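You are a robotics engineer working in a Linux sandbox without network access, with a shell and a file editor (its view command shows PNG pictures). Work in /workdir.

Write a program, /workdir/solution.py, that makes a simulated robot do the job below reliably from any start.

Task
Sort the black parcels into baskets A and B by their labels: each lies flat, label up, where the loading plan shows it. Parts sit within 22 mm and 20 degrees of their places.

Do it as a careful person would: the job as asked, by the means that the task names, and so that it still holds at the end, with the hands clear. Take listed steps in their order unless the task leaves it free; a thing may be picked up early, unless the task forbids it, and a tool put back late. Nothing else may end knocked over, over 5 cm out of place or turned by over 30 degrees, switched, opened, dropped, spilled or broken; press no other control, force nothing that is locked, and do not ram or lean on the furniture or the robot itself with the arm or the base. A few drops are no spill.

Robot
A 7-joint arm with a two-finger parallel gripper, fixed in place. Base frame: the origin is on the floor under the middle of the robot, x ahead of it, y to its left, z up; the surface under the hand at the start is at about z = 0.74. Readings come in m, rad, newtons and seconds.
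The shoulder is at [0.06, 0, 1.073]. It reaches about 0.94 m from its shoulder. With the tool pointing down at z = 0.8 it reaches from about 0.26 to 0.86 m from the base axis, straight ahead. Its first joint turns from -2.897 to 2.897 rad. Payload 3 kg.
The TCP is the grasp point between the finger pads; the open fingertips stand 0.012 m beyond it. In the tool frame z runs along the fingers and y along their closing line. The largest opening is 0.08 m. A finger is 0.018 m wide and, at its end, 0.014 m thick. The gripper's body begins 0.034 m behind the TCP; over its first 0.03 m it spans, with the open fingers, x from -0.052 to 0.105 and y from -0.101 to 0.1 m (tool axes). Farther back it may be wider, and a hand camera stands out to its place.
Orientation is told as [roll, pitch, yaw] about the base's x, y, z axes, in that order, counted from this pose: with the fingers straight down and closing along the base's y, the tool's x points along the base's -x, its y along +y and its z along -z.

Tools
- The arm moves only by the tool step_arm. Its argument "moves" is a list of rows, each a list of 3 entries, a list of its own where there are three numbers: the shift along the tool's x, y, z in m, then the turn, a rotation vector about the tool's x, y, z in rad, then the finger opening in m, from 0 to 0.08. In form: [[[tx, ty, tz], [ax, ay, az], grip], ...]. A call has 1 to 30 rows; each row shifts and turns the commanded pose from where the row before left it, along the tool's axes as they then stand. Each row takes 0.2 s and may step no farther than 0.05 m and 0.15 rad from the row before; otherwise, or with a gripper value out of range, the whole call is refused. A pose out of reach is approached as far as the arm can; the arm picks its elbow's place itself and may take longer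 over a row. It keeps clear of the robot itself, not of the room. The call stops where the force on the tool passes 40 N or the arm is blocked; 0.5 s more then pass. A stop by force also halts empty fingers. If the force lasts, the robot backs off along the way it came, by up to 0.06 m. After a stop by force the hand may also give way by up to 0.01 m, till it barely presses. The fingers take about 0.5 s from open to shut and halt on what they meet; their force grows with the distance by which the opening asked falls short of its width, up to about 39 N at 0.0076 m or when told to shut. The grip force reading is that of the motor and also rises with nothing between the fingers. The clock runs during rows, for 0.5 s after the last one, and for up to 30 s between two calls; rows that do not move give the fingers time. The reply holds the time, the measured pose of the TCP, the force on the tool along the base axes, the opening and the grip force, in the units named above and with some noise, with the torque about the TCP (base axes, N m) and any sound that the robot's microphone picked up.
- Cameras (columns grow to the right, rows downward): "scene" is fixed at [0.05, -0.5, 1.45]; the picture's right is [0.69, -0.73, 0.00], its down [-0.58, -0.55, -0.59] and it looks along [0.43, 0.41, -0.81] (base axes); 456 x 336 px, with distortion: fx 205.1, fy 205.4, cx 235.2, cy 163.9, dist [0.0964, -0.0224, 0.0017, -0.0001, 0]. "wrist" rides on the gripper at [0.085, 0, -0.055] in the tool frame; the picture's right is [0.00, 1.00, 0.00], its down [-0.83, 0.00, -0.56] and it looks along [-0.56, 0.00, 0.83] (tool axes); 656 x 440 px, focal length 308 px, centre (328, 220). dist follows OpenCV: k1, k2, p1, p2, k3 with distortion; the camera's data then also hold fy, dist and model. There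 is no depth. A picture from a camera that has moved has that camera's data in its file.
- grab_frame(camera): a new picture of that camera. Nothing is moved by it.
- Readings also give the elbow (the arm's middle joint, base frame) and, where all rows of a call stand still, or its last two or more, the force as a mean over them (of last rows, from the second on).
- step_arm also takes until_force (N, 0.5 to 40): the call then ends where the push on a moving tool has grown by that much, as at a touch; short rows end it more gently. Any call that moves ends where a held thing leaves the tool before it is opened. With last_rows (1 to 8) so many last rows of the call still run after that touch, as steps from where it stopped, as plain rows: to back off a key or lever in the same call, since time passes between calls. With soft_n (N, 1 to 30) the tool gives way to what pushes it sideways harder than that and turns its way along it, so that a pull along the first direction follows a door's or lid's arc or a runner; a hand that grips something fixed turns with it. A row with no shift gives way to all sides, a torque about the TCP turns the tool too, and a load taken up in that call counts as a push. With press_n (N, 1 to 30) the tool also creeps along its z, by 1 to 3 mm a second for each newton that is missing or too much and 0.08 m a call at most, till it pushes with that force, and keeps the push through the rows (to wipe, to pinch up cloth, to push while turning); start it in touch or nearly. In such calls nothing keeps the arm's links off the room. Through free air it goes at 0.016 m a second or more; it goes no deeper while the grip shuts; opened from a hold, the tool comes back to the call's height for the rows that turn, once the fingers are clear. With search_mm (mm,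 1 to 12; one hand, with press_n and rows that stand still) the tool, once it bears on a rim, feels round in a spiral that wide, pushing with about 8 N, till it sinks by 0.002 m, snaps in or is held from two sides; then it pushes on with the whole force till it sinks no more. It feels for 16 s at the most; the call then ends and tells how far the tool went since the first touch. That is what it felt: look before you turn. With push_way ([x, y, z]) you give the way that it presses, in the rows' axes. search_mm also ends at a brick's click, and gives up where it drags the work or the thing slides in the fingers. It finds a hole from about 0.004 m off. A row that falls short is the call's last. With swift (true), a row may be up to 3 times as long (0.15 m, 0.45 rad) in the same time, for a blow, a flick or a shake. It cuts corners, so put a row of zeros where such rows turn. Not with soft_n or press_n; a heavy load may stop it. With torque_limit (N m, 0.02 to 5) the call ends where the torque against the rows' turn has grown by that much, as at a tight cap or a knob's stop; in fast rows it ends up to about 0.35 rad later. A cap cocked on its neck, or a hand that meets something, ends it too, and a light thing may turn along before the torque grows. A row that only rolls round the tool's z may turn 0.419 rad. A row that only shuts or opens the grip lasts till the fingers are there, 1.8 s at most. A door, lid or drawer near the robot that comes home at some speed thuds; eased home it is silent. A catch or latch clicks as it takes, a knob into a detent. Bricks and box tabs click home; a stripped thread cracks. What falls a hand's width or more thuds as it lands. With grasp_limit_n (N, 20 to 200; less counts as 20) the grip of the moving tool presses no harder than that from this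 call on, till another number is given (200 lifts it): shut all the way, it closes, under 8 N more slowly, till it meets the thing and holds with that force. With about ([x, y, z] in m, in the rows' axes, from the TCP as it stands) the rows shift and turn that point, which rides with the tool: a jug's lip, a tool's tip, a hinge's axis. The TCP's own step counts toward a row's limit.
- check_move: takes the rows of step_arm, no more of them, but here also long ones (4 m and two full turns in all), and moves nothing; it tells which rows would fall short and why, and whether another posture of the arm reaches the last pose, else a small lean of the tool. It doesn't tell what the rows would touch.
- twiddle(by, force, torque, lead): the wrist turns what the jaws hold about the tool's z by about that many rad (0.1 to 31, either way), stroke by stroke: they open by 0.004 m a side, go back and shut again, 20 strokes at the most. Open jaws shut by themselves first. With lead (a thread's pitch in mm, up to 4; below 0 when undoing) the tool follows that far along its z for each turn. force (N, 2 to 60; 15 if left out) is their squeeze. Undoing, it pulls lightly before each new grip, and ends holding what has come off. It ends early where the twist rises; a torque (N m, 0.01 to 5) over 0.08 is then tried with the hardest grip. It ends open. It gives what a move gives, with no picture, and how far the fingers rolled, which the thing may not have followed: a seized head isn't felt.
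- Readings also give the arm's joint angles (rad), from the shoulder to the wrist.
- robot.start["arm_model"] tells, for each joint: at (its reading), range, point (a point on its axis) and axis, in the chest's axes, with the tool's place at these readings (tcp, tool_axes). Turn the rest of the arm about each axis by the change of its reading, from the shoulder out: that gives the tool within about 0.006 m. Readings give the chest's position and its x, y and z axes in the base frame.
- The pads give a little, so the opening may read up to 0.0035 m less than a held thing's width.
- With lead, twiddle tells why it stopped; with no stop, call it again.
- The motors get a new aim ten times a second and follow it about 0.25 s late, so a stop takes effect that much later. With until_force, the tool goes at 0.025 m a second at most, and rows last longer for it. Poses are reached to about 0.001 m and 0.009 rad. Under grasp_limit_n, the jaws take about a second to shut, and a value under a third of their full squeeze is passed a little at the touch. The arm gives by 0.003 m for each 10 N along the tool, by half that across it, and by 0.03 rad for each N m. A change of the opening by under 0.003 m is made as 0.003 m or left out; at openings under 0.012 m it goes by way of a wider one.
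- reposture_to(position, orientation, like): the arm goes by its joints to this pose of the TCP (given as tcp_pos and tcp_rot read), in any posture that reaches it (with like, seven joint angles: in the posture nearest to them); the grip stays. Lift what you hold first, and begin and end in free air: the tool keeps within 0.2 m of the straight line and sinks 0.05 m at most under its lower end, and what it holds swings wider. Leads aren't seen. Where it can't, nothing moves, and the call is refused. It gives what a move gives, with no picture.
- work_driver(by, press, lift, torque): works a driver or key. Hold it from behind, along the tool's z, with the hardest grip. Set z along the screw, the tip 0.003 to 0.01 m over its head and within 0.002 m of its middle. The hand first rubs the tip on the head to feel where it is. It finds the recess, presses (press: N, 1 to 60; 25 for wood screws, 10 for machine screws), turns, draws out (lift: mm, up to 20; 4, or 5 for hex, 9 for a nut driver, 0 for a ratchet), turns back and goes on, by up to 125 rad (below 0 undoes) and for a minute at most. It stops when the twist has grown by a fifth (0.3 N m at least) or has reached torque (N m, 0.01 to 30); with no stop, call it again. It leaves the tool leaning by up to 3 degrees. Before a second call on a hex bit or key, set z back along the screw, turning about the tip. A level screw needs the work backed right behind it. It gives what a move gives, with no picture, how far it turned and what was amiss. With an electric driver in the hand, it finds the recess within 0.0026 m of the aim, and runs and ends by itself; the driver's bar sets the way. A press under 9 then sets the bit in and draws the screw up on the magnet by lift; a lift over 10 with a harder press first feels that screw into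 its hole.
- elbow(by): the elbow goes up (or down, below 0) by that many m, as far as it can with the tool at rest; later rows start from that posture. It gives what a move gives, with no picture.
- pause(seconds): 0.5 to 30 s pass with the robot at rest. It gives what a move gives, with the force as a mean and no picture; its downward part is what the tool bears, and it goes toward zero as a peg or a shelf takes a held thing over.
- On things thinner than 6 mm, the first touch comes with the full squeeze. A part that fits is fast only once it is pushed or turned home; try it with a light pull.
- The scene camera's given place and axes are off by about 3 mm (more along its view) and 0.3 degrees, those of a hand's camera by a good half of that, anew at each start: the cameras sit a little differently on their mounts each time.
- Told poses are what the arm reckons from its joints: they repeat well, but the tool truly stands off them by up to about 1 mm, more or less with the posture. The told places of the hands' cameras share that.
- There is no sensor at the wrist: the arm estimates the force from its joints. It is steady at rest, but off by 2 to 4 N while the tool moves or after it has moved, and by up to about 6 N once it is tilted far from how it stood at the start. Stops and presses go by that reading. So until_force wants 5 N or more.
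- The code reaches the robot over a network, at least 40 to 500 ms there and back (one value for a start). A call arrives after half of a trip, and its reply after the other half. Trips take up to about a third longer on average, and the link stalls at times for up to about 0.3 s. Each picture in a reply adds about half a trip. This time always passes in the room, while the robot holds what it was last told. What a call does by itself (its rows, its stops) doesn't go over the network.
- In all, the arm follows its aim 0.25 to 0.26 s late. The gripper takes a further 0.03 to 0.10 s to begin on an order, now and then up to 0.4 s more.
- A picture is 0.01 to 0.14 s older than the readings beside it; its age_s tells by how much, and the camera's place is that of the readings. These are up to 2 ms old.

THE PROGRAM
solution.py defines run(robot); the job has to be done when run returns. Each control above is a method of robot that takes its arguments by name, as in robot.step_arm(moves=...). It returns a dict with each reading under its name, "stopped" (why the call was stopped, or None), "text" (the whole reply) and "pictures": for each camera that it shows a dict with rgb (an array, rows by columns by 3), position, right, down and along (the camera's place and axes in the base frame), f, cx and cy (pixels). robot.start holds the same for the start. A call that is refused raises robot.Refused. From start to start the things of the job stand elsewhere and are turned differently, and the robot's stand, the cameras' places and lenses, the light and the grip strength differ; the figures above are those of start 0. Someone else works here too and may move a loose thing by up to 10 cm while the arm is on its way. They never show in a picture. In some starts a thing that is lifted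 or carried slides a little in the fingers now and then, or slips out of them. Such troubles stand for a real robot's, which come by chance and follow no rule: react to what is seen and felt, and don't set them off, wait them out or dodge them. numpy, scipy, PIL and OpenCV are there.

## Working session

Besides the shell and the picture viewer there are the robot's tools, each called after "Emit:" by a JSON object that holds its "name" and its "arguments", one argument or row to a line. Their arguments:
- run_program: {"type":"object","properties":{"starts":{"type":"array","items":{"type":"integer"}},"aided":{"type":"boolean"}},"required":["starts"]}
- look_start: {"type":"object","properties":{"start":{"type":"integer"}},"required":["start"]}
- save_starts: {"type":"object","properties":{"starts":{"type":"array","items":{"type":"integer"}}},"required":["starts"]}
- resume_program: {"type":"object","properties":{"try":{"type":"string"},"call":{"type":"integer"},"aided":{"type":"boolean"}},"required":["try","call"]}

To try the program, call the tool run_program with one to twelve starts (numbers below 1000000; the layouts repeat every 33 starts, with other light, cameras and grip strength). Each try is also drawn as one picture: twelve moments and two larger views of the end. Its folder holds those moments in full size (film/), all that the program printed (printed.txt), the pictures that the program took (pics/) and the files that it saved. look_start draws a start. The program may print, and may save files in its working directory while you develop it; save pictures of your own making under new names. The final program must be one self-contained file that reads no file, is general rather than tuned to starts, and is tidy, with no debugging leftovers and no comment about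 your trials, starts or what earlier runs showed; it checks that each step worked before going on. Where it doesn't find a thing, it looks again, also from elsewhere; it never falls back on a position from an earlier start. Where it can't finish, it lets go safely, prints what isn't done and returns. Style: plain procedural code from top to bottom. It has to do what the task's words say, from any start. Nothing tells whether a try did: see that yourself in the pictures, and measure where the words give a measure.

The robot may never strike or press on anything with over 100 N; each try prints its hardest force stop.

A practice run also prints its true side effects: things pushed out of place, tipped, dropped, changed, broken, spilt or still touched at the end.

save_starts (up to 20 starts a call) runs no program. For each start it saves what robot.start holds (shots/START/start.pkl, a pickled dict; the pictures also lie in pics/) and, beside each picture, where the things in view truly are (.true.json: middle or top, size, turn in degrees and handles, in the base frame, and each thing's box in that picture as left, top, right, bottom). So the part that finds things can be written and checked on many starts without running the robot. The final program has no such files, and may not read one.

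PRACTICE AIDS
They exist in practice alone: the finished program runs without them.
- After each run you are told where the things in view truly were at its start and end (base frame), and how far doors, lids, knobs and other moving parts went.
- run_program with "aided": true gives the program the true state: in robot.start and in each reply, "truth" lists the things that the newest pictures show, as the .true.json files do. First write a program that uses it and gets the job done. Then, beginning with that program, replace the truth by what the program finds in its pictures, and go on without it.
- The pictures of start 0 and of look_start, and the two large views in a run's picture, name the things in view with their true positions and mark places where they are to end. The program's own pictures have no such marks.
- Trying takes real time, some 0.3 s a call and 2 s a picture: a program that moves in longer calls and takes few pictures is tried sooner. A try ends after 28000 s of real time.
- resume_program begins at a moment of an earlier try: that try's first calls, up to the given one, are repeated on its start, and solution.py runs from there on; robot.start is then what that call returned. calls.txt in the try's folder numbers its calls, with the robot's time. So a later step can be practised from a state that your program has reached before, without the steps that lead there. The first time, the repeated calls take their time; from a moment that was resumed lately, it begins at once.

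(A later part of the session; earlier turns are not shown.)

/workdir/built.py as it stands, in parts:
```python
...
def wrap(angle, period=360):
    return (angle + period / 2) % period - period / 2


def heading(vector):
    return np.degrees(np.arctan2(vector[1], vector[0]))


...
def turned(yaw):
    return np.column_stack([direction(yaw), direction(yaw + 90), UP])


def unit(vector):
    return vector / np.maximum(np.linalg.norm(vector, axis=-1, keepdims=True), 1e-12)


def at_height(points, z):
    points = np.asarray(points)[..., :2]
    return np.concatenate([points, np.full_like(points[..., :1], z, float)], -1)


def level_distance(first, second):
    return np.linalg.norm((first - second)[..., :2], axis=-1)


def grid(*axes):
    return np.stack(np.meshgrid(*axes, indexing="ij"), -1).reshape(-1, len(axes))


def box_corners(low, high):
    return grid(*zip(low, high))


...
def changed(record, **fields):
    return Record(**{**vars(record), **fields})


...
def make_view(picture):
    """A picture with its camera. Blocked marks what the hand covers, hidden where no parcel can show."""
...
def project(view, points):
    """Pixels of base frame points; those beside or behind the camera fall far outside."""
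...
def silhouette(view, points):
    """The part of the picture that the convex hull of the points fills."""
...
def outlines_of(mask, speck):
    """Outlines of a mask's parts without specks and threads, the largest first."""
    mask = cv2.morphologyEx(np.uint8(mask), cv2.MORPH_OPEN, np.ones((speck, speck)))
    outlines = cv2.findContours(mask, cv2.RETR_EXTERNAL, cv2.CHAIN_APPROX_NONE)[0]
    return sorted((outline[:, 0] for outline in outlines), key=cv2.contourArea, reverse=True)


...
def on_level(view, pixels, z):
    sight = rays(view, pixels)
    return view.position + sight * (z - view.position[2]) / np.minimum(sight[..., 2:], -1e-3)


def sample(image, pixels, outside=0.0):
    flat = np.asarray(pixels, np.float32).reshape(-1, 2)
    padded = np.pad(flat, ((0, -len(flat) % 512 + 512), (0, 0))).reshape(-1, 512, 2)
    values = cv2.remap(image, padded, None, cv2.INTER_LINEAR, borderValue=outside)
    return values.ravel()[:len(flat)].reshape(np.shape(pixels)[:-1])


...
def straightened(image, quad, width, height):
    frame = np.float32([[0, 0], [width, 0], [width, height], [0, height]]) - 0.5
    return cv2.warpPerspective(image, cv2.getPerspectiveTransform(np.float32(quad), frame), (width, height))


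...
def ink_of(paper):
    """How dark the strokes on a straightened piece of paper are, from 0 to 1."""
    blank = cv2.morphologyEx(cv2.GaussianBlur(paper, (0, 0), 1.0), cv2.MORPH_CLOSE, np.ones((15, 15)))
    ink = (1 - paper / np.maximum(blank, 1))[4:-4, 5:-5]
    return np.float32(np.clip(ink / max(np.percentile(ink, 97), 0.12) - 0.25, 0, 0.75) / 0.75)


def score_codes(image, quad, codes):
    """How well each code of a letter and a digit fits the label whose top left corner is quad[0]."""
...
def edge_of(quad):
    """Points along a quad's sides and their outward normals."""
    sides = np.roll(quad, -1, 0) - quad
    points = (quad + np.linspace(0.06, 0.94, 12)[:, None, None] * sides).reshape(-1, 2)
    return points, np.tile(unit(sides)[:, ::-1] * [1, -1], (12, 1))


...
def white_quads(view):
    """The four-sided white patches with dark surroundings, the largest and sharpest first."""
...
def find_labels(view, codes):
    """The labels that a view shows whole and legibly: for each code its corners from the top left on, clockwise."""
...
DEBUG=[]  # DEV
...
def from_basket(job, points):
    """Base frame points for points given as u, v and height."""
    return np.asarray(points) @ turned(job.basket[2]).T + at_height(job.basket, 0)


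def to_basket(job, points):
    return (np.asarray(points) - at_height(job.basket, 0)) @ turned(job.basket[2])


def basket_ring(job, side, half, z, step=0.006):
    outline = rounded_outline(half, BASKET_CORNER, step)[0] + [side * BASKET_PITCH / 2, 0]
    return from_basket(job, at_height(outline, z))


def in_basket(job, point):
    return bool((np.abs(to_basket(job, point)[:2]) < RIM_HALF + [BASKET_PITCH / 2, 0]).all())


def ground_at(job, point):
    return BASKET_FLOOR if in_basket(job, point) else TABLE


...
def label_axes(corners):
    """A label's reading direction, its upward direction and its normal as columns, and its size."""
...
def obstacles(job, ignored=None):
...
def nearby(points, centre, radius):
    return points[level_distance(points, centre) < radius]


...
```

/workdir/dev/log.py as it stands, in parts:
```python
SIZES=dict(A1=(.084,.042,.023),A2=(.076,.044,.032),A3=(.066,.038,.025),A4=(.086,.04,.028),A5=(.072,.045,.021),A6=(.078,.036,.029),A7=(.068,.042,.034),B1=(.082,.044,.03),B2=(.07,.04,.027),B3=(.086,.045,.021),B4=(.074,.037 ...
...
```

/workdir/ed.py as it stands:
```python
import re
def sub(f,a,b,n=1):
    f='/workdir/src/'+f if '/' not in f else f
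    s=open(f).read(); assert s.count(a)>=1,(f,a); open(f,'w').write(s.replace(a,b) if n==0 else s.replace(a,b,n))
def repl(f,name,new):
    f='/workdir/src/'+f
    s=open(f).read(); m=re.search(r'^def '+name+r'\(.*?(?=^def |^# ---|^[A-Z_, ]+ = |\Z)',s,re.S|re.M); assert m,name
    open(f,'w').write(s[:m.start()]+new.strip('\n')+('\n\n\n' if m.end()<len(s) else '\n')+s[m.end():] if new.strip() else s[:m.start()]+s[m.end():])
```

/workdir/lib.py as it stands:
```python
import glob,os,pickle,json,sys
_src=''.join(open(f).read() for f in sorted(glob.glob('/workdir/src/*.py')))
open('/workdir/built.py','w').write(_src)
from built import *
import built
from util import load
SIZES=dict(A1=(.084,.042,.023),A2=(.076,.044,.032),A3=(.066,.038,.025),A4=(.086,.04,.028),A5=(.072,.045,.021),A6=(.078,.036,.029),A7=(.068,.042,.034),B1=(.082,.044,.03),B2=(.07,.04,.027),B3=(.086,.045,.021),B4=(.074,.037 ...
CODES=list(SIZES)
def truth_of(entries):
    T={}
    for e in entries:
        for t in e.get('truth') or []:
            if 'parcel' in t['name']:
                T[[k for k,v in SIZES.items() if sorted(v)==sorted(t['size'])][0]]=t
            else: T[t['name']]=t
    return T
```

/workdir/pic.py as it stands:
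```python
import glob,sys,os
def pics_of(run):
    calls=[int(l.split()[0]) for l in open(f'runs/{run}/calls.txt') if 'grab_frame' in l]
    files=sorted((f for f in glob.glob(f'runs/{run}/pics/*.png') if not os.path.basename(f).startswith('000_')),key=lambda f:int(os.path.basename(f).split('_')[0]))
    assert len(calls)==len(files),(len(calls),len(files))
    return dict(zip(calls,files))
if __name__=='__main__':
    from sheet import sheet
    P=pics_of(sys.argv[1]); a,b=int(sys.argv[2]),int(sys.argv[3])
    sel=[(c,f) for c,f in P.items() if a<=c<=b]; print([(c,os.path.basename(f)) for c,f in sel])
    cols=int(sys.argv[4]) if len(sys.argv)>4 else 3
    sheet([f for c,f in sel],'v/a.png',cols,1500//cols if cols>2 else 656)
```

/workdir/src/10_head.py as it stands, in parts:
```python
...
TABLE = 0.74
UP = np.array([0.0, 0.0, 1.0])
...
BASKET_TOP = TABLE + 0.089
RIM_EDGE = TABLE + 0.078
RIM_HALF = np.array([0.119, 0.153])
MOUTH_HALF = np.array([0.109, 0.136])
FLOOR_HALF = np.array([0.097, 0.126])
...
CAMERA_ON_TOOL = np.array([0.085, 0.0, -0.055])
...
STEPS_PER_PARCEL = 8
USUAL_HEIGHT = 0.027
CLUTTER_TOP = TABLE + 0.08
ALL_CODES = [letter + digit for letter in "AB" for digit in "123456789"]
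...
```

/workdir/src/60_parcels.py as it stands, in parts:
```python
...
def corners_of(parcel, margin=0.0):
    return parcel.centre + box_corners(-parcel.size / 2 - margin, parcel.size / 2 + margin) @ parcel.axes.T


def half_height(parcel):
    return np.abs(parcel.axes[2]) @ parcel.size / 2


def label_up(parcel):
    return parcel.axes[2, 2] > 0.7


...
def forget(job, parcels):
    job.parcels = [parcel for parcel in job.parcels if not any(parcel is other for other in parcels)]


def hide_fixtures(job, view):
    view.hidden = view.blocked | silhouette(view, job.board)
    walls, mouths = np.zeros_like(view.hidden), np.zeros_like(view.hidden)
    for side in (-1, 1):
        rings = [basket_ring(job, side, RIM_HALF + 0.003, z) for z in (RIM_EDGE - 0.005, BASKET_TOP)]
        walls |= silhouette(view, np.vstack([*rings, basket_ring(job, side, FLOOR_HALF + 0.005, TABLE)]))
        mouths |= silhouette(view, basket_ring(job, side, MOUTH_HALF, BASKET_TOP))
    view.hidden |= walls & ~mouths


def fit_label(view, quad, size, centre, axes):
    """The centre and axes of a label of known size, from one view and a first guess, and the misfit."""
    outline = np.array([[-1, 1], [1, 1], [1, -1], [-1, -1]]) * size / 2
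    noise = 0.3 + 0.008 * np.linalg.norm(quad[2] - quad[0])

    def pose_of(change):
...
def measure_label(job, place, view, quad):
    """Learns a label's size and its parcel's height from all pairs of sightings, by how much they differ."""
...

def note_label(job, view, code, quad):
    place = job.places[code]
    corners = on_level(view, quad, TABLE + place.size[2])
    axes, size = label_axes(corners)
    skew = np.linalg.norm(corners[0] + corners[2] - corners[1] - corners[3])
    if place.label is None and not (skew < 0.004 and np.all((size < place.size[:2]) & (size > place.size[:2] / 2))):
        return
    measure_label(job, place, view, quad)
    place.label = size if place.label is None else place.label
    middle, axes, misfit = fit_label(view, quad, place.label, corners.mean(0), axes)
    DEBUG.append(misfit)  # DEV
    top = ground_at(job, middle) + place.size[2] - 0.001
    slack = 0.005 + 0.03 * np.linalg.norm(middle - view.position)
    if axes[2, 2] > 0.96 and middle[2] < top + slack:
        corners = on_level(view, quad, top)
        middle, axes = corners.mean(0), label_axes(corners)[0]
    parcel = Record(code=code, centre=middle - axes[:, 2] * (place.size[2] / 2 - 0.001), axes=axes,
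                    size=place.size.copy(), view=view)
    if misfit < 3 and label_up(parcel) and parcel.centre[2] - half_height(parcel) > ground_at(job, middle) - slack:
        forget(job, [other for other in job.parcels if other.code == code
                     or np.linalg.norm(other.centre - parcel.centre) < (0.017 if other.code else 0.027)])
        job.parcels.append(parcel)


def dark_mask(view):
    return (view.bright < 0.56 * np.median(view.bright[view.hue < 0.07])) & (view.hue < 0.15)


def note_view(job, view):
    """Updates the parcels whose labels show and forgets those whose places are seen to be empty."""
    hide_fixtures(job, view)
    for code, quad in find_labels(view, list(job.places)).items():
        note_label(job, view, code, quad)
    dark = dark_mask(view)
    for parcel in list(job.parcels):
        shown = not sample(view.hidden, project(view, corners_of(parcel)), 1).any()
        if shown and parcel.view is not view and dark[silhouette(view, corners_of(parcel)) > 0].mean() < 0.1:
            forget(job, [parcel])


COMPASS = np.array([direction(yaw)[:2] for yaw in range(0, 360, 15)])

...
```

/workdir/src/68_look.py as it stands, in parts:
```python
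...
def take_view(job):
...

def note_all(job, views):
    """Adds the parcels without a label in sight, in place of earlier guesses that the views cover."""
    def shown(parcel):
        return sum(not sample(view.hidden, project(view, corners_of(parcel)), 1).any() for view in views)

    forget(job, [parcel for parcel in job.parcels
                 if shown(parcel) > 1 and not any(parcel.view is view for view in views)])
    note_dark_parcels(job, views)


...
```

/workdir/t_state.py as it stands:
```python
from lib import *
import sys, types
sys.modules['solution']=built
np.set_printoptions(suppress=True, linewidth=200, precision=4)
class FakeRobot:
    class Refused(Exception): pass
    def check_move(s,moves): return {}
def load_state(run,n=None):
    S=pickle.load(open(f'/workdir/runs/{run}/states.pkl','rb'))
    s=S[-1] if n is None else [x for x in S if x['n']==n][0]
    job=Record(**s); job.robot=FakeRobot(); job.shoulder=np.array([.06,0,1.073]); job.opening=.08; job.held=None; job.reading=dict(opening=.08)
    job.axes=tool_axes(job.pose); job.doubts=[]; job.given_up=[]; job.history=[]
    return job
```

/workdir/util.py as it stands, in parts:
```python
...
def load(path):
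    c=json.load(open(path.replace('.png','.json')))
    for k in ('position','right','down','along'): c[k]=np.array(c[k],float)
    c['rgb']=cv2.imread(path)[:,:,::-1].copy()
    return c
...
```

```bash
cd /workdir && export OMP_NUM_THREADS=1; python3 - <<'EOF'
from ed import *
s=open('src/60_parcels.py').read()
i=s.index('COMPASS = ')
s=s[:i]+'''def label_corners(parcel, size):
    corners = np.array([[-1, 1, 1], [1, 1, 1], [1, -1, 1], [-1, -1, 1]]) * np.r_[size, parcel.size[2]] / 2
    return parcel.centre + corners @ parcel.axes.T


def evidence(job, view, ignored=None):
    """Per pixel 1 where an unknown parcel shows, -1 where none does, 0 if unsure. Also marks larger dark things."""
    bodies, labels, hulls, large = np.zeros((4, *view.grey.shape), np.uint8)
    for parcel in job.parcels:
        if parcel is not ignored:
            bodies |= silhouette(view, corners_of(parcel, 0.003))
        if parcel is not ignored and parcel.code:
            labels |= silhouette(view, label_corners(parcel, job.places[parcel.code].label - 0.005))
    told = (labels > 0) | (bodies == 0)
    dark = np.uint8(dark_mask(view) & told & (view.hidden == 0))
    dark = cv2.morphologyEx(dark, cv2.MORPH_OPEN, np.ones((5, 5))) | (dark & (1 - labels))
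    for outline in outlines_of(cv2.morphologyEx(dark, cv2.MORPH_CLOSE, np.ones((3, 3))), 4):
        hull = cv2.convexHull(outline)
        sides = cv2.minAreaRect(np.float32(on_level(view, hull[:, 0], TABLE + USUAL_HEIGHT / 2)[:, :2]))[1]
        cv2.fillConvexPoly(large if min(sides) > 0.09 or max(sides) > 0.17 else hulls, hull, 1)
    signs = np.select([large > 0, dark & hulls > 0, ~told | (view.hidden | view.walls > 0), hulls > labels], [0, 1, 0, -0.2], -1)
    return np.float32(signs), large


def cropped(view, signs, point):
    """The view of the evidence round a point."""
    pixels = project(view, point + box_corners([-0.075] * 3, [0.075] * 3))
    (left, top), (right, bottom) = np.int32(np.clip([pixels.min(0), pixels.max(0)], 0, np.array(signs.shape[::-1]) - 1))
    return changed(view, centre=view.centre - [left, top], signs=signs[top:bottom + 1, left:right + 1].copy())


def agreement(view, parcel):
    """The evidence for a parcel within its outline, less its label, in square metres."""
    mask = np.zeros(view.signs.shape, np.uint8)
    points = np.vstack([corners_of(parcel, -0.0012), label_corners(parcel, 0.66 * parcel.size[:2])])
    pixels = np.int32(16 * project(view, points))
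    cv2.fillConvexPoly(mask, cv2.convexHull(pixels[:8]), 1, shift=4)
    if (view.position - points[8]) @ parcel.axes[:, 2] > 0:
        cv2.fillConvexPoly(mask, pixels[8:], 0, shift=4)
    return cv2.mean(view.signs, mask)[0] * cv2.countNonZero(mask) * view.dot ** 2


def fit_parcel(job, views, guesses, upright, ignored=None):
    """The parcel that agrees best with the evidence, found by varying the guesses, and its merit."""
    def merit(parcel):
        depth = (parcel.size / 2 - np.abs((points - parcel.centre) @ parcel.axes)).min(1).max(initial=0.002) - 0.002
        foot = parcel.centre[2] - half_height(parcel) - ground
        misfit = np.abs(sizes - parcel.size).sum(1).min()
        return (sum(agreement(view, parcel) for view in views) / len(views) / FACE_AREA
                - 20 * depth - max(foot, -20 * foot) - 4 * misfit)

    def varied(parcel):
        change = chance.normal(size=(3, 3)) * (chance.random((3, 3)) < 0.5) * np.exp(-3 * chance.random())
        turn = Rotation.from_rotvec(0.4 * change[0] * (UP if upright else 1)).as_matrix()
        parcel = changed(parcel, axes=turn @ parcel.axes, centre=parcel.centre + 0.012 * change[1],
                         size=parcel.size + 0.003 * change[2])
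        parcel.centre[2] = ground + half_height(parcel) if upright else parcel.centre[2]
        return merit(parcel), parcel

    middle, chance = guesses[0].centre, np.random.default_rng(0)
    ground, points = ground_at(job, middle), nearby(obstacles(job, ignored), middle, 0.075)
    sizes = np.array([job.places[code].size for code in unread_codes(job)] or [guesses[0].size])
    for view in views:
        view.dot = (middle - view.position) @ view.axes[2] / view.focus[0]
    fits = [(-np.inf, guess) for guess in guesses]
    for count, tries in ((len(fits), 6), (24, 20), (10, 40), (4, 80), (1, 150)):
        fits = sorted(fits, key=lambda fit: -fit[0])[:count]
        for _ in range(tries):
            fits = [max(fit, varied(fit[1]), key=lambda fit: fit[0]) for fit in fits]
    return fits[0][::-1]


def unread_codes(job):
    return [code for code in job.places if all(parcel.code != code for parcel in job.parcels)]


def guess_parcel(job, views, point):
    """The parcel that best explains the dark at a point, resting on one of its faces or else askew, and its merit."""
    size = np.mean([job.places[code].size for code in unread_codes(job)], 0)
    rests = Rotation.from_rotvec([[180, 0, 0], [90, 0, 0], [0, 90, 0]], degrees=True).as_matrix()
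    upright = [turned(yaw) @ rest for yaw, rest in product(range(0, 360, 24), rests)]
    fits = [fit_parcel(job, views, [Record(code=None, centre=point, axes=axes, size=size, view=None) for axes in attitudes], flat)
            for attitudes, flat in ((upright, True), (Rotation.random(150, rng=0).as_matrix(), False))]
    DEBUG.append(fits)  # DEV
    return fits[0] if fits[0][1] > fits[1][1] - 0.07 else fits[1]


def note_dark_parcels(job, views):
    """Adds the parcels that show no label, from their outlines in two or more views."""
    cells = from_basket(job, grid(np.arange(-0.6, 0.6, 0.008), np.arange(-0.2, 0.4, 0.008),
                                  TABLE + np.array([0.015, 0.04, 0.07, 0.1])))
    cells = cells[np.hypot(*cells[:, :2].T) < 1.0]
    while unread_codes(job):
        maps = [evidence(job, view)[0] for view in views]
        votes = sum(sample(cv2.blur(signs, (13, 13)), project(view, cells)) for view, signs in zip(views, maps))
        if votes.max() < 1.3:
            return
        point = cells[votes.argmax()]
        point = np.mean(cells[(votes > 0.7 * votes.max()) & (level_distance(cells, point) < 0.05)], 0)
        crops = [cropped(view, signs, point) for view, signs in zip(views, maps)]
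        parcel, merit = guess_parcel(job, [crop for crop in crops if (crop.signs != 0).mean() > 0.1], point)
        print('blob',(to_basket(job,parcel.centre)*1e3).round(),parcel.axes[2].round(2),(parcel.size*1e3).round(),round(votes.max(),1),[round(f[1],2) for f in DEBUG[-1]])  # DEV
        if merit > 0.2:
            job.parcels.append(parcel)
        cells = cells[(level_distance(cells, point) > 0.035) & (level_distance(cells, cells[votes.argmax()]) > 0.02)]


def refit_dark_parcel(job, view, parcel):
    """Corrects the place and yaw of a parcel by its outline in a view. Tells whether that was found."""
    crop = cropped(view, evidence(job, view, parcel)[0], parcel.centre)
    fit, merit = fit_parcel(job, [crop], [parcel], True, parcel)
    print('refit',((fit.centre-parcel.centre)*1e3).round(1),round(np.degrees(Rotation.from_matrix(fit.axes@parcel.axes.T).magnitude()),1),((fit.size-parcel.size)*1e3).round(1),round(merit,2))  # DEV
    if merit > 0.3:
        parcel.centre, parcel.axes = at_height(fit.centre, parcel.centre[2]), fit.axes
    return merit > 0.3


def note_clutter(job, views):
    """Keeps the hand away from dark things on the table that are too large to be parcels."""
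    cells = from_basket(job, grid(np.arange(-0.75, 0.75, 0.012), np.arange(-0.2, 0.45, 0.012), [TABLE + 0.02]))
    dark, light = np.zeros((2, len(cells)), bool)
    for view in views:
        signs, large = evidence(job, view)
        dark |= sample(large, project(view, cells)) > 0
        light |= sample(np.uint8(cv2.dilate(signs, np.ones((5, 5))) == -1), project(view, cells)) > 0
    feet = cells[dark & ~light]
    job.clutter = np.vstack([job.clutter, *(at_height(feet, z) for z in np.linspace(TABLE, CLUTTER_TOP, 7))])

'''
open('src/60_parcels.py','w').write(s)
sub('10_head.py','USUAL_HEIGHT = 0.027','USUAL_HEIGHT = 0.027\nFACE_AREA = 0.003')
repl('60_parcels.py','hide_fixtures','''
def hide_fixtures(job, view):
    """Marks where the board and the hand hide everything, and where the baskets' walls may."""
    view.hidden = view.blocked | silhouette(view, job.board)
    walls, mouths = np.zeros_like(view.hidden), np.zeros_like(view.hidden)
    for side in (-1, 1):
        rings = [basket_ring(job, side, RIM_HALF + 0.003, z) for z in (RIM_EDGE - 0.005, BASKET_TOP)]
        walls |= silhouette(view, np.vstack([*rings, basket_ring(job, side, FLOOR_HALF + 0.005, TABLE)]))
        mouths |= silhouette(view, basket_ring(job, side, MOUTH_HALF, BASKET_TOP))
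    view.walls = walls & ~mouths


def shows(view, points):
    return not sample(view.hidden | view.walls, project(view, points), 1).any()
''')
sub('60_parcels.py','''        shown = not sample(view.hidden, project(view, corners_of(parcel)), 1).any()
        if shown and parcel.view is not view and dark[silhouette(view, corners_of(parcel)) > 0].mean() < 0.1:
''','''        corners = corners_of(parcel)
        if parcel.view is not view and shows(view, corners) and dark[silhouette(view, corners) > 0].mean() < 0.1:
''')
repl('60_parcels.py','note_label','''
def note_label(job, view, code, quad):
    """Takes a parcel's place over from its label, unless that may be partly covered or does not fit."""
    place = job.places[code]
    corners = on_level(view, quad, TABLE + place.size[2])
    axes, size = label_axes(corners)
    skew = np.linalg.norm(corners[0] + corners[2] - corners[1] - corners[3])
    flat = skew < 0.004 and np.all((size < place.size[:2]) & (size > place.size[:2] / 2))
    points, normals = edge_of(quad)
    open_to_view = not sample(view.walls, points + 2 * normals).any()
    if place.label is None and not (flat and open_to_view):
        return
    if open_to_view:
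        measure_label(job, place, view, quad)
    place.label = size if place.label is None else place.label
    middle, axes, misfit = fit_label(view, quad, place.label, corners.mean(0), axes)
    top = ground_at(job, middle) + place.size[2] - 0.001
    slack = 0.005 + 0.03 * np.linalg.norm(middle - view.position)
    if axes[2, 2] > 0.96 and middle[2] < top + slack:
        corners = on_level(view, quad, top)
        middle, axes = corners.mean(0), label_axes(corners)[0]
    parcel = Record(code=code, centre=middle - axes[:, 2] * (place.size[2] / 2 - 0.001), axes=axes,
                    size=place.size.copy(), view=view)
    sunk = parcel.centre[2] - half_height(parcel) < ground_at(job, middle) - slack
    if misfit < 3 and label_up(parcel) and not sunk and (open_to_view or middle[2] > BASKET_TOP):
        forget(job, [other for other in job.parcels if other.code == code
                     or np.linalg.norm(other.centre - parcel.centre) < (0.017 if other.code else 0.027)])
        job.parcels.append(parcel)
''')
repl('68_look.py','note_all','''
def note_all(job, views):
    """Adds the parcels without a label in sight, in place of earlier guesses that the views cover."""
    forget(job, [parcel for parcel in job.parcels
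                 if parcel.code is None and sum(shows(view, parcel.centre) for view in views) > 1])
    note_dark_parcels(job, views)
''')
EOF
cat > t_fit.py <<'EOF'
# replays survey and inspect views through the dark parcel fit
from t_state import *
from pic import pics_of
import time, multiprocessing as mp, io, contextlib
def view_at(job,f,opening=.08):
    p=load(f); x=-.83*p['down']-.56*p['along']; job.axes=np.column_stack([unit(x),p['right'],np.cross(unit(x),p['right'])])
    job.pose=np.r_[p['position']-job.axes@CAMERA_ON_TOOL,0,0]; job.reading=dict(opening=opening)
    job.robot.grab_frame=lambda camera:dict(pictures=dict(wrist=p))
    v=take_view(job); v.rgb=p['rgb']; return v
def overlay(job,views,parcel,size=250):
    out=[]
    for v in views:
        im=v.rgb.copy(); sg=evidence(job,v,parcel)[0]
        im=np.uint8(np.clip(im*1.3+np.dstack([(sg==1)*50,(sg==-.2)*50,(sg==0)*70]),0,255))
        px=project(v,corners_of(parcel))
        for a in range(8):
            for b in (1,2,4):
                if a&b==0: cv2.line(im,tuple(np.int32(px[a]*16)),tuple(np.int32(px[a|b]*16)),(255,255,0),1,cv2.LINE_AA,4)
        cv2.polylines(im,[np.int32(project(v,label_corners(parcel,.66*parcel.size[:2])))],True,(0,255,255),1)
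        c=np.int32(np.clip(px.mean(0),0,[655,439])); im=np.pad(im,((90,90),(90,90),(0,0)))[c[1]:c[1]+180,c[0]:c[0]+180]
        out.append(cv2.resize(im,(size,size)))
    return np.hstack(out+[np.zeros_like(out[0])]*(4-len(out)))
def fresh(run,n=None):
    job=load_state(run,n)
    for p in job.places.values(): p.measures=np.zeros((0,4))
    return job
def survey(run):
    cv2.setNumThreads(1); out=io.StringIO(); ims=[]
    with contextlib.redirect_stdout(out):
        S=pickle.load(open(f'runs/{run}/states.pkl','rb')); job=fresh(run,S[0]['n']); old=[p for p in job.parcels if not p.code]; nc=len(job.clutter)
        job.parcels=[]; job.clutter=np.zeros((0,3)); F=[f for c,f in pics_of(run).items() if c<=S[0]['n']][-8:]; t=time.time()
        for part in (F[:4],F[4:]):
            V=[view_at(job,f) for f in part]
            for v in V: note_view(job,v)
            n=len(job.parcels); note_all(job,V); note_clutter(job,V)
            ims+=[overlay(job,V,p) for p in job.parcels[n:]]
        print(run,len(job.parcels),'clutter',nc,len(job.clutter),round(time.time()-t),'old',[((to_basket(job,p.centre)*1e3).round().tolist(),round(wrap(heading(p.axes[:,0])-job.basket[2],180))) for p in old],'new yaw',[round(wrap(heading(p.axes[:,0])-job.basket[2],180)) for p in job.parcels if not p.code])
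    return out.getvalue(),ims
if __name__=='__main__':
    with mp.Pool(2) as p: R=p.map(survey,sys.argv[1:],1)
    print(''.join(r[0] for r in R)); ims=sum((r[1] for r in R),[]); ims+=[np.zeros_like(ims[0])]*(len(ims)%2)
    cv2.imwrite('v/a.png',cv2.resize(np.vstack([np.hstack(ims[k:k+2]) for k in range(0,len(ims),2)]),None,fx=.75,fy=.75,interpolation=cv2.INTER_AREA)[...,::-1])
EOF
python3 t_fit.py 012_start0 012_start1 012_start10 012_start4 012_start5 012_start7 011_start2 011_start3 011_start6
```

```text
blob [-435.  -31.  753.] [ 0.  0. -1.] [74. 37. 27.] 2.0 [np.float64(0.35), np.float64(0.34)]
blob [319.  50. 753.] [ 0.  0. -1.] [65. 35. 26.] 4.0 [np.float64(0.57), np.float64(0.56)]
012_start0 13 clutter 644 1757 6 old [([-436.0, -31.0, 753.0], -83), ([318.0, 50.0, 752.0], 86)] new yaw [-83, 84]
blob [-448.   41.  753.] [ 0.  0. -1.] [74. 37. 27.] 2.5 [np.float64(0.3), np.float64(0.28)]
blob [320.  45. 753.] [ 0.  0. -1.] [65. 35. 26.] 4.0 [np.float64(0.56), np.float64(0.52)]
blob [352. 126. 759.] [0. 1. 0.] [65. 37. 26.] 3.6 [np.float64(0.25), np.float64(0.24)]
012_start1 13 clutter 721 1414 7 old [([-450.0, 40.0, 753.0], 73), ([350.0, 131.0, 753.0], 25), ([320.0, 46.0, 753.0], 77)] new yaw [74, 77, 25]
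blob [-421.  -25.  752.] [ 0.  0. -1.] [66. 37. 24.] 2.0 [np.float64(0.23), np.float64(0.19)]
blob [353.  60. 752.] [ 0.  0. -1.] [66. 36. 24.] 4.0 [np.float64(0.65), np.float64(0.61)]
blob [ 305. -210.  759.] [0. 1. 0.] [66. 38. 25.] 2.0 [np.float64(0.22), np.float64(0.25)]
012_start10 14 clutter 819 1813 7 old [([-422.0, -24.0, 753.0], -67), ([353.0, 61.0, 751.0], 67)] new yaw [-68, 68, 0]
blob [-452.  -22.  776.] [-1.  0.  0.] [72. 37. 26.] 2.0 [np.float64(0.13), np.float64(0.13)]
blob [-455.   -4.  758.] [0. 1. 0.] [72. 37. 27.] 1.6 [np.float64(0.19), np.float64(0.18)]
blob [368.  17. 753.] [ 0.  0. -1.] [65. 37. 25.] 2.8 [np.float64(0.37), np.float64(0.35)]
blob [565. 109. 758.] [0. 1. 0.] [64. 36. 21.] 1.6 [np.float64(-0.02), np.float64(0.03)]
012_start4 12 clutter 693 1400 9 old [([-459.0, -1.0, 752.0], -88), ([-459.0, -1.0, 752.0], -88)] new yaw [59]
blob [-394.   60.  753.] [ 0.  0. -1.] [75. 37. 25.] 4.0 [np.float64(0.67), np.float64(0.63)]
blob [-153.  255.  783.] [-0.53 -0.78 -0.32] [72. 45. 21.] 2.0 [np.float64(-0.04), np.float64(0.03)]
blob [-316. -213.  759.] [0. 1. 0.] [74. 38. 26.] 1.5 [np.float64(0.18), np.float64(0.18)]
blob [296.  15. 752.] [ 0.  0. -1.] [65. 36. 25.] 3.0 [np.float64(0.47), np.float64(0.43)]
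012_start5 13 clutter 644 1687 9 old [([-395.0, 60.0, 753.0], -88), ([295.0, 16.0, 752.0], 85)] new yaw [-88, 84]
blob [-419.  -12.  761.] [0. 1. 0.] [67. 41. 33.] 2.0 [np.float64(0.28), np.float64(0.26)]
blob [288.  28. 753.] [ 0.  0. -1.] [65. 35. 26.] 3.0 [np.float64(0.5), np.float64(0.47)]
012_start7 13 clutter 749 1281 6 old [([-420.0, -8.0, 753.0], 84), ([287.0, 29.0, 752.0], 86)] new yaw [84, 84]
blob [-460.   21.  753.] [ 0.  0. -1.] [74. 36. 26.] 2.4 [np.float64(0.31), np.float64(0.28)]
blob [296. -21. 753.] [ 0.  0. -1.] [65. 35. 27.] 2.0 [np.float64(0.31), np.float64(0.3)]
011_start2 13 clutter 581 1057 6 old [([-461.0, 21.0, 752.0], -67), ([295.0, -20.0, 753.0], -83)] new yaw [-69, -83]
blob [-431.   25.  754.] [ 0.  0. -1.] [72. 36. 27.] 3.0 [np.float64(0.44), np.float64(0.41)]
blob [-142.  376.  782.] [-1.  0.  0.] [85. 45. 21.] 1.6 [np.float64(-0.0), np.float64(0.04)]
blob [322.   0. 753.] [ 0.  0. -1.] [64. 35. 27.] 2.0 [np.float64(0.34), np.float64(0.32)]
011_start3 13 clutter 595 1183 7 old [([-431.0, 25.0, 753.0], -55), ([322.0, 1.0, 753.0], 62)] new yaw [-56, 60]
blob [-468.  -30.  753.] [ 0.  0. -1.] [74. 35. 27.] 2.0 [np.float64(0.21), np.float64(0.2)]
blob [343.  21. 753.] [ 0.  0. -1.] [65. 37. 27.] 3.7 [np.float64(0.46), np.float64(0.43)]
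011_start6 13 clutter 812 1358 7 old [([-469.0, -29.0, 753.0], 56), ([343.0, 21.0, 753.0], 85)] new yaw [55, 83]
```

View /workdir/v/a.png

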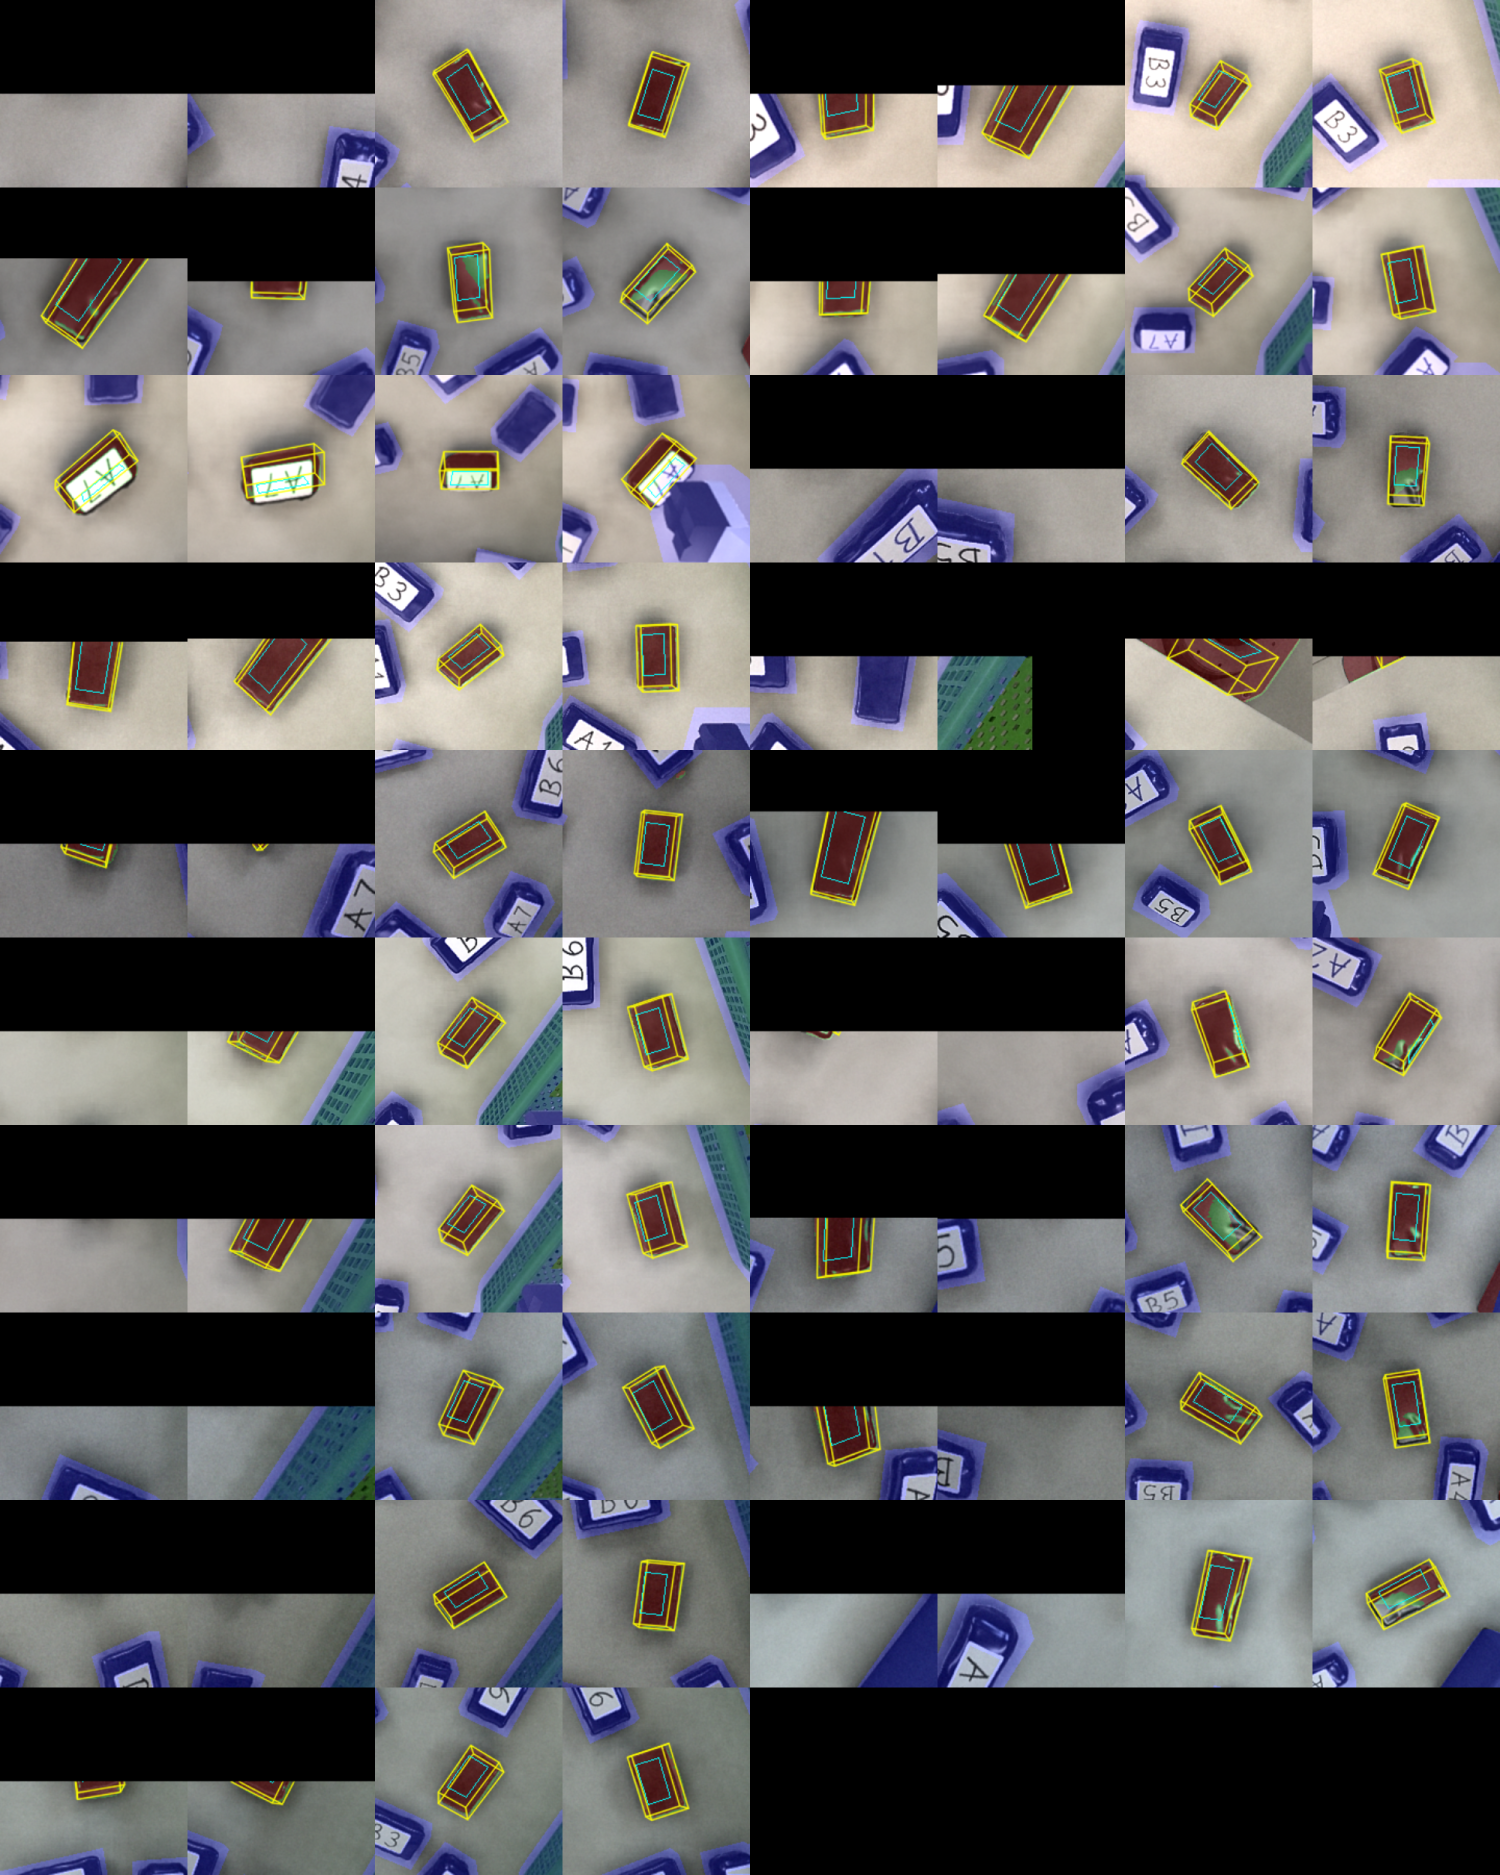

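```bash
cd /workdir && export OMP_NUM_THREADS=1; cat > t_lab4.py <<'EOF'
# all label quads of runs with their code scores and level sizes
from t_fit import *
LAB=dict(A1=(55,28.3),A2=(55,30),A3=(48,25.7),A4=(55,27),A5=(52.5,30),A6=(55,24),A7=(49.5,28.5),B1=(55,30),B2=(51,27),B3=(55,29.5),B4=(54,25),B5=(48,28),B6=(55,29))
def work(run):
    cv2.setNumThreads(1); job=load_state(run); out=[]
    for c,f in pics_of(run).items():
        if c<20 or 'scene' in f or c>900: continue
        v=view_at(job,f); hide_fixtures(job,v); v.hidden|=v.walls
        for code,q in find_labels(v,CODES).items():
            z=TABLE+SIZES[code][2]-.001; C=on_level(v,q,z)
            if in_basket(job,C.mean(0)): C=on_level(v,q,z+.003)
            sc=np.array([score_codes(v.grey,np.roll(q,-k,0),CODES) for k in range(4)])
            out.append(dict(run=run,c=c,f=f,code=code,s=label_axes(C)[1]*1e3/LAB[code],q=q,sc=sc,im=straightened(v.grey,q,100,56),uv=to_basket(job,C.mean(0))))
    return out
if __name__=='__main__':
    with mp.Pool(2) as p: R=sum(p.map(work,sys.argv[1:],1),[])
    pickle.dump(R,open('v/lab4.pkl','wb'))
EOF
python3 t_lab4.py 012_start0 012_start1 012_start10 012_start4 012_start5 012_start7 010_start10 011_start2 011_start3 011_start6 && python3 - <<'EOF'
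from t_state import *
from collections import Counter
R=pickle.load(open('v/lab4.pkl','rb'))
for c in CODES:
    S=[r for r in R if r['code']==c]; m=[np.diff(np.sort(r['sc'].ravel())[-2:])[0] for r in S]
    print(c,len(S),'best',np.percentile([r['sc'].max() for r in S],[2,50]).round(2),'margin',np.percentile(m,[2,10,50]).round(3),Counter(CODES[np.argsort(r['sc'].ravel())[-2]%13] for r in S).most_common(2),'size',np.percentile([r['s'] for r in S],[2,50,98],axis=0).T.round(2).tolist())
for r in R:
    if np.abs(r['s']-1).max()>.05: print(r['run'],r['c'],r['code'],r['s'].round(2),end=' | ')
rows=[]
for run in sorted({r['run'] for r in R})[1:]:
    rows.append(np.hstack([([r['im'] for r in R if r['run']==run and r['code']==c]+[np.zeros((56,100))])[0] for c in CODES]))
cv2.imwrite('v/a.png',np.uint8(np.vstack(rows)))
EOF
```

```text
A1 202 best [0.82 0.9 ] margin [0.115 0.162 0.177] [('A7', 202)] size [[0.99, 1.0, 1.01], [0.99, 1.0, 1.03]]
A2 169 best [0.89 0.91] margin [0.217 0.246 0.256] [('A1', 132), ('A3', 25)] size [[0.97, 0.99, 1.0], [0.97, 0.99, 1.01]]
A3 54 best [0.72 0.84] margin [0.077 0.081 0.09 ] [('A5', 53), ('A2', 1)] size [[0.2, 1.01, 1.02], [0.99, 1.0, 1.04]]
A4 112 best [0.81 0.9 ] margin [0.183 0.217 0.236] [('A1', 110), ('A2', 1)] size [[0.98, 0.99, 1.0], [0.98, 1.0, 1.02]]
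A5 108 best [0.85 0.89] margin [0.069 0.072 0.08 ] [('A6', 107), ('A3', 1)] size [[1.0, 1.0, 1.02], [0.98, 0.99, 1.01]]
A6 119 best [0.75 0.84] margin [0.058 0.062 0.069] [('A5', 119)] size [[0.99, 1.0, 1.01], [1.0, 1.02, 1.05]]
A7 156 best [0.77 0.86] margin [0.092 0.129 0.149] [('A1', 156)] size [[0.98, 1.0, 1.01], [0.97, 0.99, 1.01]]
B1 155 best [0.84 0.87] margin [0.242 0.254 0.271] [('A1', 94), ('B4', 61)] size [[0.98, 0.99, 1.0], [0.97, 0.98, 1.0]]
B2 168 best [0.88 0.9 ] margin [0.229 0.243 0.254] [('B1', 86), ('A2', 43)] size [[1.0, 1.0, 1.03], [0.99, 1.0, 1.02]]
B3 117 best [0.76 0.79] margin [0.082 0.087 0.094] [('B5', 113), ('B2', 4)] size [[0.99, 1.0, 1.01], [1.0, 1.01, 1.03]]
B4 78 best [0.83 0.87] margin [0.22  0.237 0.254] [('B1', 55), ('A4', 23)] size [[0.99, 1.0, 1.02], [0.99, 1.0, 1.03]]
B5 236 best [0.78 0.83] margin [0.046 0.062 0.084] [('B6', 218), ('B3', 18)] size [[0.99, 1.0, 1.01], [0.97, 0.99, 1.01]]
B6 126 best [0.81 0.83] margin [0.055 0.063 0.069] [('B5', 126)] size [[0.99, 1.0, 1.02], [0.99, 1.0, 1.04]]
012_start0 507 A3 [0.2  1.04] | 012_start1 40 A1 [0.95 1.04] | 012_start1 459 A1 [0.94 1.05] | 012_start1 625 A6 [1.01 1.08] | 012_start10 606 B2 [1.   0.93] | 012_start10 723 A1 [1.02 0.83] | 012_start10 762 A1 [1.02 0.94] | 012_start4 415 B2 [1.05 1.01] | 012_start4 564 B6 [1.14 1.  ] | 012_start4 664 B5 [1.01 0.93] | 012_start5 473 A3 [0.2  1.04] | 012_start7 720 A3 [0.19 1.04] | 012_start7 778 A6 [1.   1.07] | 011_start6 133 A1 [0.9 0.8] | 
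```

View /workdir/v/a.png

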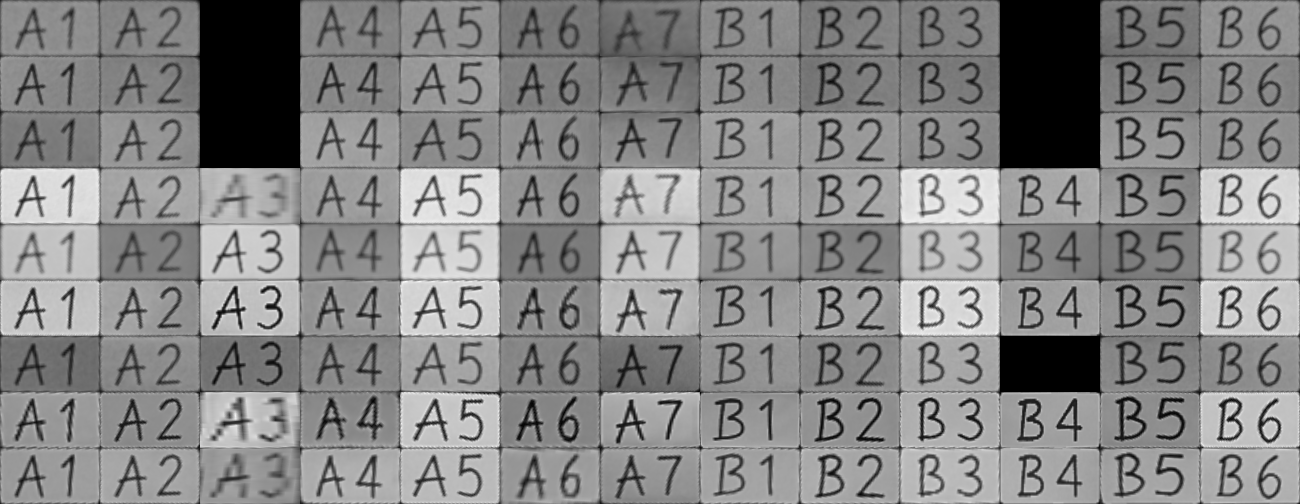

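```bash
cd /workdir && export OMP_NUM_THREADS=1; python3 - <<'EOF'
from t_fit import *
R=pickle.load(open('v/lab4.pkl','rb'))
ims=[]
def row(v,q):
    g=straightened(v.grey,q,100,56); ink=np.pad(ink_of(g),((4,4),(5,5)))
    sc=np.array([score_codes(v.grey,np.roll(q,-k,0),CODES) for k in range(4)]); o=np.argsort(-sc.ravel())[:3]
    print([(CODES[k%13],round(sc.ravel()[k],3)) for k in o])
    ims.append(np.vstack([g,ink*255]))
job=load_state('012_start1')
for r in R:
    if r['run']=='012_start1' and r['c'] in (40,459) and r['code']=='A1' or r['run']=='011_start6' and r['c']==133 and r['code']=='A1':
        row(make_view(load(r['f'])),r['q'])
P=pics_of('012_start1')
for c in [c for c in P if 30<c<48]:
    v=view_at(job,P[c]); hide_fixtures(job,v)
    for q in white_quads(v):
        if np.linalg.norm(to_basket(job,on_level(v,q.mean(0),.773))[:2]-[.35,.13])<.02:
            sc=np.array([score_codes(v.grey,np.roll(q,-k,0),CODES) for k in range(4)]); row(v,np.roll(q,-(sc.argmax()//13),0)); break
cv2.imwrite('v/a.png',cv2.resize(np.uint8(np.hstack(ims)),None,fx=2,fy=2))
EOF
```

```text
[('A1', np.float64(0.683)), ('A7', np.float64(0.611)), ('B5', np.float64(0.479))]
[('A1', np.float64(0.72)), ('A7', np.float64(0.663)), ('B1', np.float64(0.457))]
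[('A1', np.float64(0.738)), ('A7', np.float64(0.664)), ('A3', np.float64(0.534))]
[('A7', np.float64(0.835)), ('A1', np.float64(0.725)), ('A2', np.float64(0.528))]
[('A7', np.float64(0.827)), ('A1', np.float64(0.713)), ('A2', np.float64(0.524))]
[('A1', np.float64(0.683)), ('A7', np.float64(0.611)), ('B5', np.float64(0.479))]
[('A1', np.float64(0.643)), ('B1', np.float64(0.533)), ('A7', np.float64(0.498))]
```

View /workdir/v/a.png

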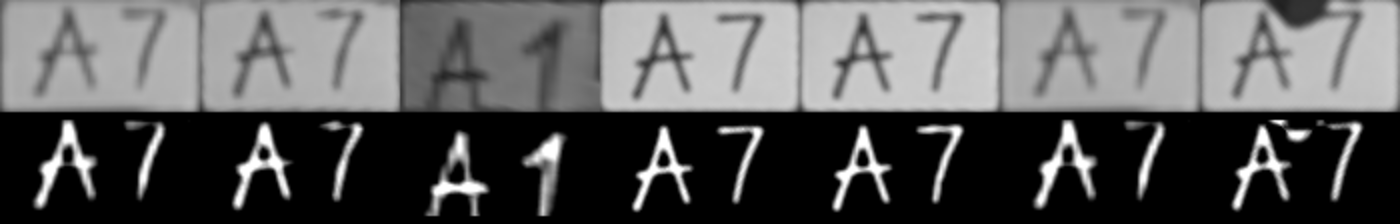

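```bash
cd /workdir && export OMP_NUM_THREADS=1; python3 - <<'EOF'
from t_state import *
R=pickle.load(open('v/lab4.pkl','rb'))
for r in R:
    if r['run']=='012_start1' and r['c'] in (40,459) and r['code']=='A1' and r['s'][0]<.96: r['code']='A7'
Q=np.array([[0,0],[100,0],[100,56],[0,56]])-.5
old=built.ink_of
def make(crop,pc):
    def ink_of(paper):
        paper=np.float32(paper/np.maximum(np.percentile(paper,pc,axis=1,keepdims=True),1)) if pc else paper/200
        blank = cv2.morphologyEx(cv2.GaussianBlur(paper, (0, 0), 1.0), cv2.MORPH_CLOSE, np.ones((15, 15)))
        ink = (1 - paper / np.maximum(blank, .01))[crop:-crop, 5:-5]
        return np.float32(np.clip(ink / max(np.percentile(ink, 97), 0.12) - 0.25, 0, 0.75) / 0.75)
    return ink_of
S=R[::3]+[r for r in R if r['sc'].max()<.77]
for nm,f in (('old',old),('4/75',make(4,75)),('3/75',make(3,75)),('2/75',make(2,75))):
    built.ink_of=f
    sc=np.array([score_codes(r['im'],Q,CODES) for r in S]); k=np.array([CODES.index(r['code']) for r in S]); own=sc[np.arange(len(k)),k].copy(); sc[np.arange(len(k)),k]=0; m=own-sc.max(1)
    print(nm,'best',np.percentile(own,[0,1,5,50]).round(3),'margin',np.percentile(m,[0,1,5,50]).round(3),[(S[i]['code'],round(own[i],2),round(m[i],3)) for i in np.argsort(m)[:6]])
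EOF
```

```text
old best [0.611 0.7   0.764 0.867] margin [-0.073  0.044  0.063  0.159] [('A7', np.float64(0.61), np.float64(-0.073)), ('A7', np.float64(0.66), np.float64(-0.057)), ('A7', np.float64(0.66), np.float64(-0.057)), ('B5', np.float64(0.68), np.float64(0.029)), ('A7', np.float64(0.76), np.float64(0.039)), ('A7', np.float64(0.71), np.float64(0.041))]
4/75 best [0.678 0.701 0.764 0.867] margin [-0.007  0.051  0.064  0.157] [('A7', np.float64(0.71), np.float64(-0.007)), ('A7', np.float64(0.71), np.float64(-0.007)), ('B5', np.float64(0.68), np.float64(0.031)), ('A7', np.float64(0.77), np.float64(0.041)), ('B5', np.float64(0.79), np.float64(0.046)), ('B6', np.float64(0.81), np.float64(0.05))]
3/75 best [0.674 0.705 0.764 0.867] margin [-0.007  0.048  0.064  0.157] [('A7', np.float64(0.71), np.float64(-0.007)), ('A7', np.float64(0.71), np.float64(-0.007)), ('B6', np.float64(0.78), np.float64(0.029)), ('B6', np.float64(0.76), np.float64(0.039)), ('B5', np.float64(0.69), np.float64(0.04)), ('A7', np.float64(0.77), np.float64(0.041))]
2/75 best [0.673 0.705 0.762 0.867] margin [-0.019  0.051  0.064  0.156] [('A7', np.float64(0.71), np.float64(-0.019)), ('A7', np.float64(0.71), np.float64(-0.019)), ('B6', np.float64(0.74), np.float64(0.028)), ('B6', np.float64(0.73), np.float64(0.039)), ('A7', np.float64(0.77), np.float64(0.041)), ('B5', np.float64(0.8), np.float64(0.047))]
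```

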